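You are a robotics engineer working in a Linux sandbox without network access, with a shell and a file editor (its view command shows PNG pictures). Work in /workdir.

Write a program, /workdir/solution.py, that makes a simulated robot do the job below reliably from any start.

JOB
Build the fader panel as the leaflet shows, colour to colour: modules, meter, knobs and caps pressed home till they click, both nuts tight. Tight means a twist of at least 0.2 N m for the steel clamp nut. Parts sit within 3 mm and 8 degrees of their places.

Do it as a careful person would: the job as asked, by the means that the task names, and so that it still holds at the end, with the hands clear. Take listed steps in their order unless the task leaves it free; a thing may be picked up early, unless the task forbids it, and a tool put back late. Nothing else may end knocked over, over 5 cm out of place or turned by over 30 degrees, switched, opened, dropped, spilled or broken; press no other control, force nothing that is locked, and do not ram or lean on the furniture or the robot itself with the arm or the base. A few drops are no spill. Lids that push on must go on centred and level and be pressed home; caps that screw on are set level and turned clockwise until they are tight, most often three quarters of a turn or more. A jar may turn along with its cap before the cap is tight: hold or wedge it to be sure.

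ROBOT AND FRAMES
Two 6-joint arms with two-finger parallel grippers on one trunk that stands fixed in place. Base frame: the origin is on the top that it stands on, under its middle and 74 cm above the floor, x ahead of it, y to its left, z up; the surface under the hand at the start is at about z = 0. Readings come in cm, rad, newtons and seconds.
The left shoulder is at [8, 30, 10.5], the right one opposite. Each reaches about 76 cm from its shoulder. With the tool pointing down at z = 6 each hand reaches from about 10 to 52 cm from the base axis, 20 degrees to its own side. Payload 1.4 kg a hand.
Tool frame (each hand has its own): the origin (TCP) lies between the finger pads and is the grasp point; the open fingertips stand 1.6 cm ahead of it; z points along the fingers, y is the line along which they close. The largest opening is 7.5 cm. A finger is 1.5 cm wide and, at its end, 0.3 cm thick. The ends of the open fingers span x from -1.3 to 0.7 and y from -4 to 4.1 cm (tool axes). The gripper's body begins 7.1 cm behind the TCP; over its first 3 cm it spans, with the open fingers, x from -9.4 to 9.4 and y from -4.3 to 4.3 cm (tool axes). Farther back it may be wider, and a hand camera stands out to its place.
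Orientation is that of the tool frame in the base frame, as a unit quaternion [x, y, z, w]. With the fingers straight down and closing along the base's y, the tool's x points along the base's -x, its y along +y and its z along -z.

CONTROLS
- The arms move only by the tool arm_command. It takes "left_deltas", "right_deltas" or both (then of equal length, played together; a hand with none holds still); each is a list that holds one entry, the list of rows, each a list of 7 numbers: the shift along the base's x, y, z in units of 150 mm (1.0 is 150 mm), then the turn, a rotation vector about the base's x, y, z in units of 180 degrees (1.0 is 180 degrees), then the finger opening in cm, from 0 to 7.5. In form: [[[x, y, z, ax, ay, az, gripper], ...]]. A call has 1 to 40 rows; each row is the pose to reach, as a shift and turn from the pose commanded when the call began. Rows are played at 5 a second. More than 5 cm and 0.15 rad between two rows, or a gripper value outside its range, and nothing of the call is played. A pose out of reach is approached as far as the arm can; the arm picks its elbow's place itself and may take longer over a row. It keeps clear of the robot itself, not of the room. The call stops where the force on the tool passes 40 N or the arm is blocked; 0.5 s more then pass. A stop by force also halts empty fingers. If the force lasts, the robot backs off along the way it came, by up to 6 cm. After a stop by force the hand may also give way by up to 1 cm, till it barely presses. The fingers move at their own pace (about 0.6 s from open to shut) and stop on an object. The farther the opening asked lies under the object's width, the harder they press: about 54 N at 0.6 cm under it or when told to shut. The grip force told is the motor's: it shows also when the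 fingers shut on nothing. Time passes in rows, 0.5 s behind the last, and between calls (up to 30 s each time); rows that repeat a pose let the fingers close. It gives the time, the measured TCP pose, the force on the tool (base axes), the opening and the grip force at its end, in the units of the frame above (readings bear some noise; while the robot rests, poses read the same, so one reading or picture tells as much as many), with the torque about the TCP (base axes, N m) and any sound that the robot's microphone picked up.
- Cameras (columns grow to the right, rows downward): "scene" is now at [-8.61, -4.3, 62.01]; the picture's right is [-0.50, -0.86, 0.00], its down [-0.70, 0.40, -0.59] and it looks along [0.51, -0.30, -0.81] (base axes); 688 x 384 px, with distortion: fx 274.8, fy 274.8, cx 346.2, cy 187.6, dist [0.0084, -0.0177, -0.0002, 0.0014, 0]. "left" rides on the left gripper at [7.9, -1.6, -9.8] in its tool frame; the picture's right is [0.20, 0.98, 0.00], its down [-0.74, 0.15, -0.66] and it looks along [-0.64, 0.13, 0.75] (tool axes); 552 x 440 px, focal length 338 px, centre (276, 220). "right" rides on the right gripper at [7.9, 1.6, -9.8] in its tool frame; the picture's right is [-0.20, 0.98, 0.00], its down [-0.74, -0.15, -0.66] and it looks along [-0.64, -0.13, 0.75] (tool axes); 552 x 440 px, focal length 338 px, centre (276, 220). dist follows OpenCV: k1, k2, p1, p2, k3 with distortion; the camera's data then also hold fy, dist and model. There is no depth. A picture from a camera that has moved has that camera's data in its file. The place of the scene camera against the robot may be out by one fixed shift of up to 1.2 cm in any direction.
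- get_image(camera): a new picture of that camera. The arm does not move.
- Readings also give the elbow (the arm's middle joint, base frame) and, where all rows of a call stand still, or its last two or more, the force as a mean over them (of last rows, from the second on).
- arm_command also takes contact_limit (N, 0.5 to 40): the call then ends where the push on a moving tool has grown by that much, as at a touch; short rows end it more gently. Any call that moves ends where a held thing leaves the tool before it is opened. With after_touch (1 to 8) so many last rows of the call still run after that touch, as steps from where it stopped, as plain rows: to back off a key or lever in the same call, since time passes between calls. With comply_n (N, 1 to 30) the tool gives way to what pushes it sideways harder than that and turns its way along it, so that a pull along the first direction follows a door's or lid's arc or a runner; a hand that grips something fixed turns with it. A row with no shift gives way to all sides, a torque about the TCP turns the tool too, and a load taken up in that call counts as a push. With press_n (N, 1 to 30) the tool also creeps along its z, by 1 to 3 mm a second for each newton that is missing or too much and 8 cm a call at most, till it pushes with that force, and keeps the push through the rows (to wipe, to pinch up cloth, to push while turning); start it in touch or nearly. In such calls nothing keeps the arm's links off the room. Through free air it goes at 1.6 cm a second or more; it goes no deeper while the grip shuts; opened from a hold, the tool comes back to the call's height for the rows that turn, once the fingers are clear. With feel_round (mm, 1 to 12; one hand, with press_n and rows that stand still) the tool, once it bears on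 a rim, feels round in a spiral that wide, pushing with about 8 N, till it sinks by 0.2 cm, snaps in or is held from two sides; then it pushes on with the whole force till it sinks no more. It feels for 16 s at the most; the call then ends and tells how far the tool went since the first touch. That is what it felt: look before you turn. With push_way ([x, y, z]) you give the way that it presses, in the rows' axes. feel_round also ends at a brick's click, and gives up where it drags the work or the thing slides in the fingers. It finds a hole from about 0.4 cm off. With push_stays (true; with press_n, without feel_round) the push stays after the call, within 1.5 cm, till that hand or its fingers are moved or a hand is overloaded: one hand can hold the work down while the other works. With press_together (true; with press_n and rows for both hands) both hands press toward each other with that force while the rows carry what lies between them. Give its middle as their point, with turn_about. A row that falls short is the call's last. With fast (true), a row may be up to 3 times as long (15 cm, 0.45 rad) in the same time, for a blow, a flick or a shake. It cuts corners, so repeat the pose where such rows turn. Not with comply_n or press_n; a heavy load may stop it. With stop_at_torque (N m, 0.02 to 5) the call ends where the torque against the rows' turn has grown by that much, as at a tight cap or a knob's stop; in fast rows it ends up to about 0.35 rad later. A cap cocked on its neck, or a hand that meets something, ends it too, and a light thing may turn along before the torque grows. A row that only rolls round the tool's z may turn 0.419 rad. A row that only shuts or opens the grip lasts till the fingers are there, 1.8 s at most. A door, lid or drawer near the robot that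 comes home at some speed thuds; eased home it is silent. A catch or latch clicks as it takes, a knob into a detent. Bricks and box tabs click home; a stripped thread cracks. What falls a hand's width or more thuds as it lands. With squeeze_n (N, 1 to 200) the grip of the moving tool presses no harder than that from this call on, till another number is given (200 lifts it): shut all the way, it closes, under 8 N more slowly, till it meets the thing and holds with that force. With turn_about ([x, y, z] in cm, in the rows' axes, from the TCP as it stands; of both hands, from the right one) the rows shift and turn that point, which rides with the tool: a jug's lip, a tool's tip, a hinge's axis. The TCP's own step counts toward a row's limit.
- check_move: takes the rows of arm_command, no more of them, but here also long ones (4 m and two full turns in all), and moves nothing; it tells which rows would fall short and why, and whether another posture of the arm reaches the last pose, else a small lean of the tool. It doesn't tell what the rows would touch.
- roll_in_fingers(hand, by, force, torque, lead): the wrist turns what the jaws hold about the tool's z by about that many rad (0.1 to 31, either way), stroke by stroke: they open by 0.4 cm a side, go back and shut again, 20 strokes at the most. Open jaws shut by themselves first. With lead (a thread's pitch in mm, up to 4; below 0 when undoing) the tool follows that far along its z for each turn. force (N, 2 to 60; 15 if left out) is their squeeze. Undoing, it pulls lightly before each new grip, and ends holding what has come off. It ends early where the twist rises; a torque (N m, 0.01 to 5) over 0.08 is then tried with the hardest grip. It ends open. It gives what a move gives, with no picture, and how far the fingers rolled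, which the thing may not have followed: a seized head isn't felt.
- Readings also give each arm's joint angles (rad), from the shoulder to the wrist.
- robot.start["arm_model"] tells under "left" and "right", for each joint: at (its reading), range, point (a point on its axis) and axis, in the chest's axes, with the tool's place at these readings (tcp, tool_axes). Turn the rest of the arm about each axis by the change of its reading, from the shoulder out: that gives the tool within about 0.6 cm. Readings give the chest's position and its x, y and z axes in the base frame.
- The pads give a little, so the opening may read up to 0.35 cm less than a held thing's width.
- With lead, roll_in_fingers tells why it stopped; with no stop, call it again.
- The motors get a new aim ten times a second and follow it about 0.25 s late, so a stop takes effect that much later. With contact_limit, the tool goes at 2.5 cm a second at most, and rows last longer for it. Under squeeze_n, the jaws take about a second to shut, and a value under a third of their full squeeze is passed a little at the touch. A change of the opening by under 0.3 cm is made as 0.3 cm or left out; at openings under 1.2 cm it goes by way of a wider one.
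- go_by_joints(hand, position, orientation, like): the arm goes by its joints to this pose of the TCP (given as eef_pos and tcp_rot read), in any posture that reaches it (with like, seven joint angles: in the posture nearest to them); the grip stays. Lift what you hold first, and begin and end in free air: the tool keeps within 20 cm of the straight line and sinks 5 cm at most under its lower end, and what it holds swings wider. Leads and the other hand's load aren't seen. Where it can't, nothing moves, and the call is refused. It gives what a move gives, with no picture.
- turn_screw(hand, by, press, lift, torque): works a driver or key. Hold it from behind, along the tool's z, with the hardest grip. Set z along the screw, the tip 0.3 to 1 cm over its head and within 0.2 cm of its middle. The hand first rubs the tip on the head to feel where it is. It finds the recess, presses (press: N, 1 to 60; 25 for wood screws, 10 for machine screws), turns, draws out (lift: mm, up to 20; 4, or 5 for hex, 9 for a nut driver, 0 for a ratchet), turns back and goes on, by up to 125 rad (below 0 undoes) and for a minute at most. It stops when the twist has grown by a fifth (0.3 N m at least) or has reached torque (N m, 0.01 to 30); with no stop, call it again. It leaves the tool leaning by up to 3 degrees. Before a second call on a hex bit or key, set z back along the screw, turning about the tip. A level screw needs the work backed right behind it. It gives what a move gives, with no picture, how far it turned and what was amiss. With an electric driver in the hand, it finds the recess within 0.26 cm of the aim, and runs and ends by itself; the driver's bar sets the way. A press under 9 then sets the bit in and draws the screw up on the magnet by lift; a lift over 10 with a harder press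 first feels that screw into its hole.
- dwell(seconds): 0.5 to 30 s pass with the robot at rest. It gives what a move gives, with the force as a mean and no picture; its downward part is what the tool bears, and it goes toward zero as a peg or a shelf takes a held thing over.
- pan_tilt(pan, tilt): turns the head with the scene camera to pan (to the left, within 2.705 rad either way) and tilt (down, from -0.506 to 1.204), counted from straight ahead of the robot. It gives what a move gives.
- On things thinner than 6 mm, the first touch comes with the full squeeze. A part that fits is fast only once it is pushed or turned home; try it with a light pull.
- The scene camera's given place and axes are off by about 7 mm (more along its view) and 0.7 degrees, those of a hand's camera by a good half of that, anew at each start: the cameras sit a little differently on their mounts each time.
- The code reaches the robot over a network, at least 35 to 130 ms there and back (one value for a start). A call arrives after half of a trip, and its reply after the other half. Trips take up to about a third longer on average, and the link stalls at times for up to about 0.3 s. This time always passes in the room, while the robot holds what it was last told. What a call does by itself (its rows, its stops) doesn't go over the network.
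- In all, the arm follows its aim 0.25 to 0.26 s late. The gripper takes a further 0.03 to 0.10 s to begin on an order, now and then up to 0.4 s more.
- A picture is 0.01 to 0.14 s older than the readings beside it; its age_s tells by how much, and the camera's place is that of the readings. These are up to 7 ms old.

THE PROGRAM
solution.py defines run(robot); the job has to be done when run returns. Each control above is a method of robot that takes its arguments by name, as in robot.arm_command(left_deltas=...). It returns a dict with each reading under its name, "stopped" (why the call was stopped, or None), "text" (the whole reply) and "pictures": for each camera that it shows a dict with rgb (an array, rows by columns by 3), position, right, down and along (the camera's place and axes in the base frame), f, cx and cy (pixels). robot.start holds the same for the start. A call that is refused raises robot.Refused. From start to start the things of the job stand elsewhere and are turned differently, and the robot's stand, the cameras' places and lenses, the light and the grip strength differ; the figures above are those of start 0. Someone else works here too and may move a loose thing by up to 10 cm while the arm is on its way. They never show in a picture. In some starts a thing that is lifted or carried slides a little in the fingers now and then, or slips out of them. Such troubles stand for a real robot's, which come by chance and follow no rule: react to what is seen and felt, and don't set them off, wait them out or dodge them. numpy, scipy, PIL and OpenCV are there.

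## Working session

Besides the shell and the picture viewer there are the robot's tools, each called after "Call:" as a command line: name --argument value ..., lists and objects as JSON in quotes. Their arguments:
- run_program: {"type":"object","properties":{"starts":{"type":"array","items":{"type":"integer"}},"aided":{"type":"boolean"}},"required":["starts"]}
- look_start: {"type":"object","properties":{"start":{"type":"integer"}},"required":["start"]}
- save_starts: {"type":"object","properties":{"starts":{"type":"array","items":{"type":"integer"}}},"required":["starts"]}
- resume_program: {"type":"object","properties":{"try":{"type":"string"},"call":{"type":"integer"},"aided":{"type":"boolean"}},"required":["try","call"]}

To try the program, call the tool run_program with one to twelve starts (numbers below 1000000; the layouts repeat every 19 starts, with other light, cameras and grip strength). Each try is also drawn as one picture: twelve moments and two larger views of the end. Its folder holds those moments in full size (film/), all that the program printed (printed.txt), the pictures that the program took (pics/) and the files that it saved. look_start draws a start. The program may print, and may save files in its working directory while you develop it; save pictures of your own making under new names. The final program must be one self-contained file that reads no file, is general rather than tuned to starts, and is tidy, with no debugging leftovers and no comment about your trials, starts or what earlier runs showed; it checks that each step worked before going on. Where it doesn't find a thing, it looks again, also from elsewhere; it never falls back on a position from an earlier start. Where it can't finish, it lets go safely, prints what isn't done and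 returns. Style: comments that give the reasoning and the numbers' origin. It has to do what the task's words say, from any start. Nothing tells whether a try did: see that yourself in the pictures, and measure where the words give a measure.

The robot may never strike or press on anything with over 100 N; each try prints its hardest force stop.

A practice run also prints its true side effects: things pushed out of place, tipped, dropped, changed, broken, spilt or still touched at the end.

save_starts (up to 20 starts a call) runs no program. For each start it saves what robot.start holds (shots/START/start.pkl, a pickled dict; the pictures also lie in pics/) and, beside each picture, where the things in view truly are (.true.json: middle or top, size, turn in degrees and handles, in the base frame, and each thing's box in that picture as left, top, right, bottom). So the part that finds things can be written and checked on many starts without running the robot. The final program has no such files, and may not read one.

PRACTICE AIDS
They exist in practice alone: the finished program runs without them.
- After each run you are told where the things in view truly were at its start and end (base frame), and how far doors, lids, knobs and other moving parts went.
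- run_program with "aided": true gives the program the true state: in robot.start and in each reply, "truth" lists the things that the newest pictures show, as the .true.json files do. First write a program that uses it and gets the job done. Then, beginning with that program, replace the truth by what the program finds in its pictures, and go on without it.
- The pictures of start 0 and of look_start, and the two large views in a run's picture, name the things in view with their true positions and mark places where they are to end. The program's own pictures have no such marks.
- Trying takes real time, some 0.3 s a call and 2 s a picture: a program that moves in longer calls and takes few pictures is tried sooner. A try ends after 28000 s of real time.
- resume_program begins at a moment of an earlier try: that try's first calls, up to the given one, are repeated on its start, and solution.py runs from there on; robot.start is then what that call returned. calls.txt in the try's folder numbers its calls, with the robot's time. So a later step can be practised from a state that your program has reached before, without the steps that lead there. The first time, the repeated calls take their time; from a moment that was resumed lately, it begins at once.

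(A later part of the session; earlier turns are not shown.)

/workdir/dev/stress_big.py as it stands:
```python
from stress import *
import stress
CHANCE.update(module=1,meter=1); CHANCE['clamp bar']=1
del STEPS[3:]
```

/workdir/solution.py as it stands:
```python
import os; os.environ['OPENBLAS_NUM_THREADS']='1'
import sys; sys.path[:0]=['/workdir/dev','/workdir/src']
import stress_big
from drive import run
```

```bash
cd /workdir; python dev/t_drops.py 046 | cut -c1-160; grep -h FAILED runs/046_*/dev.txt | cut -c1-200; for s in 0 2 7 12; do echo == $s; sed -n '/===== None meter/,/after failure/p' runs/046_start$s/dev.txt | grep -v "   look" | cut -c1-170 | head -30; done
```

```text
046_start0 yellow module 170 187 194 231 True troubles 0 [35.2, -27.5, 6.5] -87.0 0
046_start0 blue module 245 259 289 338 True troubles 0 [33.8, 0.2, 4.4] -92.0 60
046_start0 meter 429 576 None 576 False troubles 4 [27.8, -26.8, 5.2] -90.0 15
046_start12 red module 105 109 119 156 True troubles 0 [31.5, -19.9, 6.5] -88.0 0
046_start12 yellow module 169 173 179 204 True troubles 0 [32.4, -23.9, 6.5] -103.0 0
046_start12 blue module 214 218 225 249 True troubles 0 [31.3, -27.0, 6.5] -90.0 0
046_start12 meter 309 325 None 472 False troubles 4 [27.8, -36.8, 5.2] -90.0 15
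046_start13 red module 107 111 118 145 True troubles 0 [31.0, -8.6, 6.5] -91.0 0
046_start13 yellow module 155 159 166 193 True troubles 0 [31.1, -12.8, 6.5] -91.0 0
046_start13 blue module 207 214 220 245 True troubles 0 [31.1, -14.8, 6.3] -90.0 36
046_start13 meter 315 319 325 349 True troubles 0 [37.2, -27.2, 6.2] -129.0 0
046_start2 meter 314 476 None 476 False troubles 4 [28.0, -26.8, 4.4] -90.0 0
046_start2 clamp bar 489 493 499 None None troubles 0 [38.3, -13.7, 5.2] 78.0 0
046_start4 red module 108 112 119 153 True troubles 0 [32.5, -24.2, 6.6] 134.0 2
046_start4 blue module 213 217 225 275 True troubles 0 [34.8, 5.2, 4.9] -90.0 44
046_start4 green module 286 290 299 350 True troubles 1 [29.4, -15.0, 6.3] -92.0 17
046_start4 clamp bar 409 420 427 None None troubles 0 [38.2, -9.0, 5.5] 32.0 17
046_start7 yellow module 161 171 177 202 True troubles 0 [33.4, -16.9, 6.5] -88.0 0
046_start7 blue module 216 220 226 250 True troubles 0 [31.3, -17.1, 6.5] -90.0 0
046_start7 clamp bar 496 500 507 None None troubles 0 [40.5, -12.0, 4.8] -33.0 20
046_start8 red module 111 143 151 212 True troubles 0 [34.4, -17.6, 6.4] -92.0 84
046_start8 yellow module 227 231 237 265 True troubles 0 [32.3, -4.1, 6.5] -88.0 0
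046_start8 green module 332 353 361 415 True troubles 0 [28.3, -12.7, 6.4] -96.0 84
046_start9 red module 114 118 136 187 True troubles 0 [31.5, -8.6, 6.5] -90.0 0
046_start9 yellow module 197 225 235 279 True troubles 0 [33.4, -19.0, 5.6] -151.0 85
046_start9 blue module 293 298 305 343 True troubles 0 [32.2, -16.0, 6.4] -88.0 19
046_start9 green module 356 360 366 449 True troubles 0 [28.6, -21.1, 6.5] -90.0 0
046_start9 clamp bar 514 518 527 None None troubles 0 [38.0, -13.5, 5.2] 78.0 4
576 984s FAILED None meter [([27.8, -26.8, 5.2], {'size': [5.2, 7.2, 3.5], 'yaw': -90.0, 'tilt': 15})]
472 778s FAILED None meter [([27.8, -36.8, 5.2], {'size': [5.2, 7.2, 3.5], 'yaw': -90.0, 'tilt': 15})]
476 799s FAILED None meter [([28.0, -26.8, 4.4], {'size': [5.2, 7.2, 3.5], 'yaw': -90.0, 'tilt': 0})]
480 833s FAILED None meter [([48.7, -28.6, 2.8], {'size': [5.2, 7.2, 3.5], 'yaw': -90.0, 'tilt': 180})]
598 987s FAILED None clamp bar [([41.6, -2.9, 2.0], {'size': [21.6, 2.0, 0.9], 'yaw': -88.0, 'tilt': 132})]
== 0
419 680s ===== None meter cpu 77
419 680s   truth [([31.9, -53.3, 2.8], {'size': [5.2, 7.2, 3.5], 'yaw': -121.0, 'tilt': 0})]
419 680s  plan meter [ 30.69 -54.78   2.94] 0 0.1 True ('right', True, 0.1, 0, 6.76)
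422 685s   truth [([31.9, -53.3, 2.8], {'size': [5.2, 7.2, 3.5], 'yaw': -121.0, 'tilt': 0})]
422 685s  plan meter [ 30.67 -54.82   2.88] 0 0.15 True ('right', True, 0.0, 0, 6.76)
424 689s  at pick [-0.02  0.12  0.03] [0.03 0.16 1.57]
425 690s  gripped 5.12 5.16
429 698s DROP meter [ 26.64 -28.04  12.02]
430 699s TROUBLE the meter has left the fingers
430 699s  inspect [ 26.76 -28.03   4.74]
433 703s  sweep [ 26.76 -28.03   4.74]
444 721s  sweep None
508 858s  sweep None
576 984s   truth [([27.8, -26.8, 5.2], {'size': [5.2, 7.2, 3.5], 'yaw': -90.0, 'tilt': 15})]
576 984s TROUBLE the meter is nowhere to be seen
576 984s TROUBLE given up
576 984s TROUBLE given up
576 984s TROUBLE given up
576 984s FAILED None meter [([27.8, -26.8, 5.2], {'size': [5.2, 7.2, 3.5], 'yaw': -90.0, 'tilt': 15})]
576 984s ===== after failure cpu 107
== 2
302 415s ===== None meter cpu 31
302 415s   truth [([45.7, -30.5, 2.8], {'size': [5.2, 7.2, 3.5], 'yaw': -90.0, 'tilt': 0})]
302 415s  plan meter [ 45.38 -31.56   2.74] 0 0.03 True ('right', True, 0.2, 6, 6.76)
305 421s   truth [([45.7, -30.5, 2.8], {'size': [5.2, 7.2, 3.5], 'yaw': -90.0, 'tilt': 0})]
305 421s  plan meter [ 45.39 -31.52   2.78] 0 0.11 True ('right', True, 0.2, 6, 6.76)
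308 426s  at pick [0.   0.   0.07] [ 3.3 -0.7  0.4]
309 427s  gripped 5.11 5.16
314 436s DROP meter [ 27.48 -27.68  11.7 ]
315 437s TROUBLE the meter has left the fingers
315 437s  inspect [ 27.65 -27.65   4.74]
318 441s  sweep [ 27.65 -27.65   4.74]
320 447s     rest [ -5.   0.   2.   0.  -3. -16.]
335 479s  inspect [ 27.25 -24.94   6.48]
338 485s  sweep None
346 504s     rest [  0.   0.  -2.   2.   0. -16.]
402 625s  inspect [ 33.81 -17.39   6.11]
405 633s  sweep None
471 784s  inspect [ 27.61 -27.74   4.33]
476 799s   truth [([28.0, -26.8, 4.4], {'size': [5.2, 7.2, 3.5], 'yaw': -90.0, 'tilt': 0})]
476 799s TROUBLE the meter is nowhere to be seen
476 799s TROUBLE given up
476 799s TROUBLE given up
476 799s TROUBLE given up
476 799s FAILED None meter [([28.0, -26.8, 4.4], {'size': [5.2, 7.2, 3.5], 'yaw': -90.0, 'tilt': 0})]
476 799s ===== after failure cpu 70
== 7
306 470s ===== None meter cpu 48
306 470s   truth [([45.7, -30.5, 2.8], {'size': [5.2, 7.2, 3.5], 'yaw': -90.0, 'tilt': 0})]
306 470s  plan meter [ 45.93 -30.77   2.74] 0 0.21 True ('right', True, 0.0, 0, 6.76)
309 476s   truth [([45.7, -30.5, 2.8], {'size': [5.2, 7.2, 3.5], 'yaw': -90.0, 'tilt': 0})]
309 476s  plan meter [ 46.   -30.7    2.85] 0 0.17 True ('right', True, 0.0, 0, 6.76)
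314 483s  at pick [-0.14  0.01 -0.19] [-1.9  0.4 -1.5]
315 485s  gripped 5.11 5.16
316 487s    ! arm_command stopped in row 4 (right hand): the held thing left the tool; the commanded pose is now the measured one []
316 487s TROUBLE the meter has left the fingers
316 487s  inspect [ 45.82 -30.68   1.  ]
317 487s    ! go_by_joints stopped (right hand): the held thing left the tool; the commanded pose is now the measured one ['stopped (right hand): the held thing left the 
320 492s   truth [([45.9, -30.5, 2.8], {'size': [5.2, 7.2, 3.5], 'yaw': -90.0, 'tilt': 0})]
320 492s  plan meter [ 46.05 -30.71   2.75] 0 0.14 True ('right', True, 0.0, 0, 6.76)
324 499s   truth [([45.9, -30.5, 2.8], {'size': [5.2, 7.2, 3.5], 'yaw': -90.0, 'tilt': 0})]
324 499s  plan meter [ 46.09 -30.78   2.77] 0 0.16 True ('right', True, 0.0, 0, 6.76)
329 506s  at pick [0.02 0.02 0.07] [ 2.8 -0.6  0.1]
330 508s  gripped 5.11 5.16
334 514s DROP meter [ 30.16 -27.21  14.68]
335 515s TROUBLE the meter has left the fingers
335 515s  inspect [ 30.24 -27.07   4.74]
338 519s  sweep [ 30.24 -27.07   4.74]
351 544s  sweep None
413 681s  sweep None
480 833s   truth [([48.7, -28.6, 2.8], {'size': [5.2, 7.2, 3.5], 'yaw': -90.0, 'tilt': 180})]
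480 833s TROUBLE the meter is nowhere to be seen
480 833s TROUBLE given up
480 833s TROUBLE given up
480 833s FAILED None meter [([48.7, -28.6, 2.8], {'size': [5.2, 7.2, 3.5], 'yaw': -90.0, 'tilt': 180})]
480 833s ===== after failure cpu 100
== 12
297 406s ===== None meter cpu 28
297 406s   truth [([44.2, -42.2, 2.8], {'size': [5.2, 7.2, 3.5], 'yaw': 1.0, 'tilt': 0})]
297 406s  plan meter [ 43.79 -43.28   2.74] 0 0.17 True ('right', True, 0.3, 0, 6.76)
300 414s   truth [([44.2, -42.2, 2.8], {'size': [5.2, 7.2, 3.5], 'yaw': 1.0, 'tilt': 0})]
300 414s  plan meter [ 43.73 -43.26   2.73] 0 0.21 True ('right', True, 0.0, 0, 6.76)
303 418s  at pick [0.01 0.04 0.01] [1.4 0.1 1.5]
304 420s  gripped 5.13 5.16
309 429s DROP meter [ 27.68 -37.7   11.54]
310 431s TROUBLE the meter has left the fingers
310 431s  inspect [ 27.81 -37.73   4.74]
313 435s  inspect [ 43.75 -43.3    2.74]
316 442s  sweep [ 27.81 -37.73   4.74]
325 461s   truth [([27.8, -36.8, 5.2], {'size': [5.2, 7.2, 3.5], 'yaw': -90.0, 'tilt': 15})]
325 461s  plan meter [ 27.6  -37.76   6.62] 3 0.29 True ('right', True, 0.5, 3, 6.76)
328 468s  sweep [ 27.6  -37.76   6.62]
345 498s  inspect [ 26.93 -37.52   6.11]
348 504s  sweep None
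409 636s  inspect [ 47.47 -16.53   2.98]
414 652s  sweep None
472 778s   truth [([27.8, -36.8, 5.2], {'size': [5.2, 7.2, 3.5], 'yaw': -90.0, 'tilt': 15})]
472 778s TROUBLE the meter is nowhere to be seen
472 778s TROUBLE given up
472 778s TROUBLE given up
472 778s TROUBLE given up
472 778s FAILED None meter [([27.8, -36.8, 5.2], {'size': [5.2, 7.2, 3.5], 'yaw': -90.0, 'tilt': 15})]
472 778s ===== after failure cpu 60
```

```bash
cd /workdir && wc -l src/* && cat solution.py | head -30
```

```text
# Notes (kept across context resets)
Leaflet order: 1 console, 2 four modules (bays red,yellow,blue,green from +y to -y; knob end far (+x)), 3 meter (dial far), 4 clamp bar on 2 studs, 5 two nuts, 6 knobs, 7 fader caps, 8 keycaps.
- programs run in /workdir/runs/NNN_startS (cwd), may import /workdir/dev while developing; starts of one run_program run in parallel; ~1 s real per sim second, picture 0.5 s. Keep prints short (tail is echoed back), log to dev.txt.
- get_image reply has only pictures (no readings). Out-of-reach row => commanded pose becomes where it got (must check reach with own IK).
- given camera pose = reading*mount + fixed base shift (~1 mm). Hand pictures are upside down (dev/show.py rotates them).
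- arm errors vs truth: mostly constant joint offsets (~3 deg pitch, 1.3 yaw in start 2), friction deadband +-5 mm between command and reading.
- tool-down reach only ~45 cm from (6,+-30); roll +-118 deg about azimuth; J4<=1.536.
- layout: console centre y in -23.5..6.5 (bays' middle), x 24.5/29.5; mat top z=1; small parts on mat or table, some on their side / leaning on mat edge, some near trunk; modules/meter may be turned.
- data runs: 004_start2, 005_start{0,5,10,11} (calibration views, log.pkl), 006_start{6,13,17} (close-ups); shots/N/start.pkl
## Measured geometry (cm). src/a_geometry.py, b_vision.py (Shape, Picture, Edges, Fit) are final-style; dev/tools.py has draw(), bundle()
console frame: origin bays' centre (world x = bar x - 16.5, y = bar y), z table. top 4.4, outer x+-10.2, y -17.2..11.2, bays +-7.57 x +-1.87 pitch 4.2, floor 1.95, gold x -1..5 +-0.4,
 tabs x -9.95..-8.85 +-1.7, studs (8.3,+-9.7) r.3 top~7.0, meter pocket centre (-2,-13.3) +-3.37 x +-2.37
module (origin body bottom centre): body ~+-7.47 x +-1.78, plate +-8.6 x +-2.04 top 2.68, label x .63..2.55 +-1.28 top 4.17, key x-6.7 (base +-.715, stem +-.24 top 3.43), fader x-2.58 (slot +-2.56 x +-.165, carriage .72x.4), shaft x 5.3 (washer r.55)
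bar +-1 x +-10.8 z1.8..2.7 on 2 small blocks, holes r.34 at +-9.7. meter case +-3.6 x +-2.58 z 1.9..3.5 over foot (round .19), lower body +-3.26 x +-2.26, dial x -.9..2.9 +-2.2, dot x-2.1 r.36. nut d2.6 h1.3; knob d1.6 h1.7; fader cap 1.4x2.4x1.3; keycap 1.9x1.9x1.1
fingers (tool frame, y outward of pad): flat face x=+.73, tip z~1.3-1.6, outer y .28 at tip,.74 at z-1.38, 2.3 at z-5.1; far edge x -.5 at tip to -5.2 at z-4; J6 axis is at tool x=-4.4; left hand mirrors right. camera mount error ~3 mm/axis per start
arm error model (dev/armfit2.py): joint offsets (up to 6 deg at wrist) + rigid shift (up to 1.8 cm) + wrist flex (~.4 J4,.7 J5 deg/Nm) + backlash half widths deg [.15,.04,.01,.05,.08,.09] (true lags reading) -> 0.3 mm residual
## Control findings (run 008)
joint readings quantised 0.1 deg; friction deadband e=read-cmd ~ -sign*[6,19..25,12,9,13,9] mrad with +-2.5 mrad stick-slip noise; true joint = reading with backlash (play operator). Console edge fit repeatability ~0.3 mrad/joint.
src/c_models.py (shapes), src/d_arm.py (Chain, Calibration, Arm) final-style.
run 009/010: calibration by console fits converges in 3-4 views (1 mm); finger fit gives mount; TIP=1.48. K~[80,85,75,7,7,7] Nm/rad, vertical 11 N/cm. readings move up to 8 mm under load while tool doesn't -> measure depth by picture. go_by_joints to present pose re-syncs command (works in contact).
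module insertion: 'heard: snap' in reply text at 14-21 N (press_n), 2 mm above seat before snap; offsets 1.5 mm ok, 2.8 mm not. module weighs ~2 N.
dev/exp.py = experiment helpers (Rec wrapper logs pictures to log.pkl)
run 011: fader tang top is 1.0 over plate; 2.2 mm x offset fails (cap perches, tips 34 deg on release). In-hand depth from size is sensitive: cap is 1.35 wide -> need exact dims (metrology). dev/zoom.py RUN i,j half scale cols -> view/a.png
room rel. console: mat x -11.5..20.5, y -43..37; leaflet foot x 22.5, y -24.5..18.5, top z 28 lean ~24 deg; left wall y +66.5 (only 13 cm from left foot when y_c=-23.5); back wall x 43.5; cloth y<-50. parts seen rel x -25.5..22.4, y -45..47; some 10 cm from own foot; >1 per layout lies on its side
left arm: J1,J6 sign -1 (heading=-q1); right arm +1: use chain.sign
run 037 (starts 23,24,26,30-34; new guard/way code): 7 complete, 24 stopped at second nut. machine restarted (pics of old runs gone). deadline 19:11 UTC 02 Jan
037 analysis: start24 = dropped nut probably upside down, taken as upright, slid to the bar, 'lost'. J4 falls short at stretched poses when FOOT shift points outward (true joints = readings + offsets + J^+ shift; true J4 hits 1.57; runs 038/039). guard also has the OTHER arm's foot. lying fader 10 cm from foot needs yaw-skewed picks
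run 040 (resume 037_start24 452; pics of upside-down nut, dev/t_nut*.py): collar clearly visible. leaflet stands 4.3 cm further -y in layout 5 -> measure it. dev/ed.py = sub/between helpers; dev/src_037 = sources before these fixes
after 040: nut model two-sided + tell_way_up + slide check; find_leaflet; guard has other foot/arm; Chain.overbend; last-resort picks (aside .7, skews)
run 041: upside-down nut flipped OK in two regrasps, but on-side nut had doubt ~0.4 (forgotten again and again)
after 041: lying nut allowed doubt .65; stale leads dropped. dev/src_042 = sources of batch 042
run 042 (35,36,37,19,21,27,43,42): 6 complete; 35 (yellow knob at 47.9,10.2 by leaflet), 19 (nut) stopped
042 analysis: (a) phantom yellow knob at y=-84 preferred forever -> bound things to bench, forget unconfirmed; (b) leaning / on-rim nuts badly recognised (L0, L16 start with a leaning nut) ; (c) dropped module rolled 45 deg not found; (d) set_down None when fingertips stick out below part. dev/t_crop.py RUN x,y,z a b
after 042: traces/agreement weighted by visibility; tumbled (CEM); weigh_nut (multi-view lean search); clutter leads; seek_at_home; find split; shunned; set_down drop. dev/t_replay.py RUN a b [kind colour]
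run 043 = stub batch (38,54,39,40,41,44,45,46), sources dev/src_043; blocks are fixed sticks at console (16.6, 4 / -8)
run 043 (38,54,39,40,41,44,45,46): 7 complete; 44: slipped knob lay beside the cloth inside my too big cloth box -> tight CLOTH, TABLE bounds. natural drops 0.3/start, 25% of them fatal
dev/stress.py + dev/stub_stress.py (copy to solution.py; run AIDED on old start numbers): every part is dropped once in mid-carry, nuts not screwed. run 044 = first stress batch
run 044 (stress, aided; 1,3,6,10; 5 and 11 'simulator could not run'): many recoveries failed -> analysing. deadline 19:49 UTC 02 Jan
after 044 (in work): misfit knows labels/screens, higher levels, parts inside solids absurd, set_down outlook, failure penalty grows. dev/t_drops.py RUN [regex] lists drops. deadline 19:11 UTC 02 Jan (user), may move
run 045 = normal stub batch (47-53,55), sources dev/src_045; dev/t_reg.py SRC RUN = recognition regression; t_p46/47 planner cases
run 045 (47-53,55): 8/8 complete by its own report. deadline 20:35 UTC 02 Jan
after 045: last glide leg slow, draw_out (unheard click)
Load.see also follows last hold. run 046 = big-part stress (dev/stress_big.py), aided
run 046: modules 32/32 recovered, bar 7/8, meter only 4/8
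     11 src/HEAD.txt
      0 src/__pycache__
    108 src/a_geometry.py
    386 src/b_vision.py
    251 src/c_models.py
    389 src/d_arm.py
    208 src/e_space.py
    638 src/f_find.py
    283 src/g_grasp.py
    428 src/h_look.py
    130 src/i_hands.py
    355 src/j_job.py
   3187 totalwc: src/__pycache__: Is a directory
```

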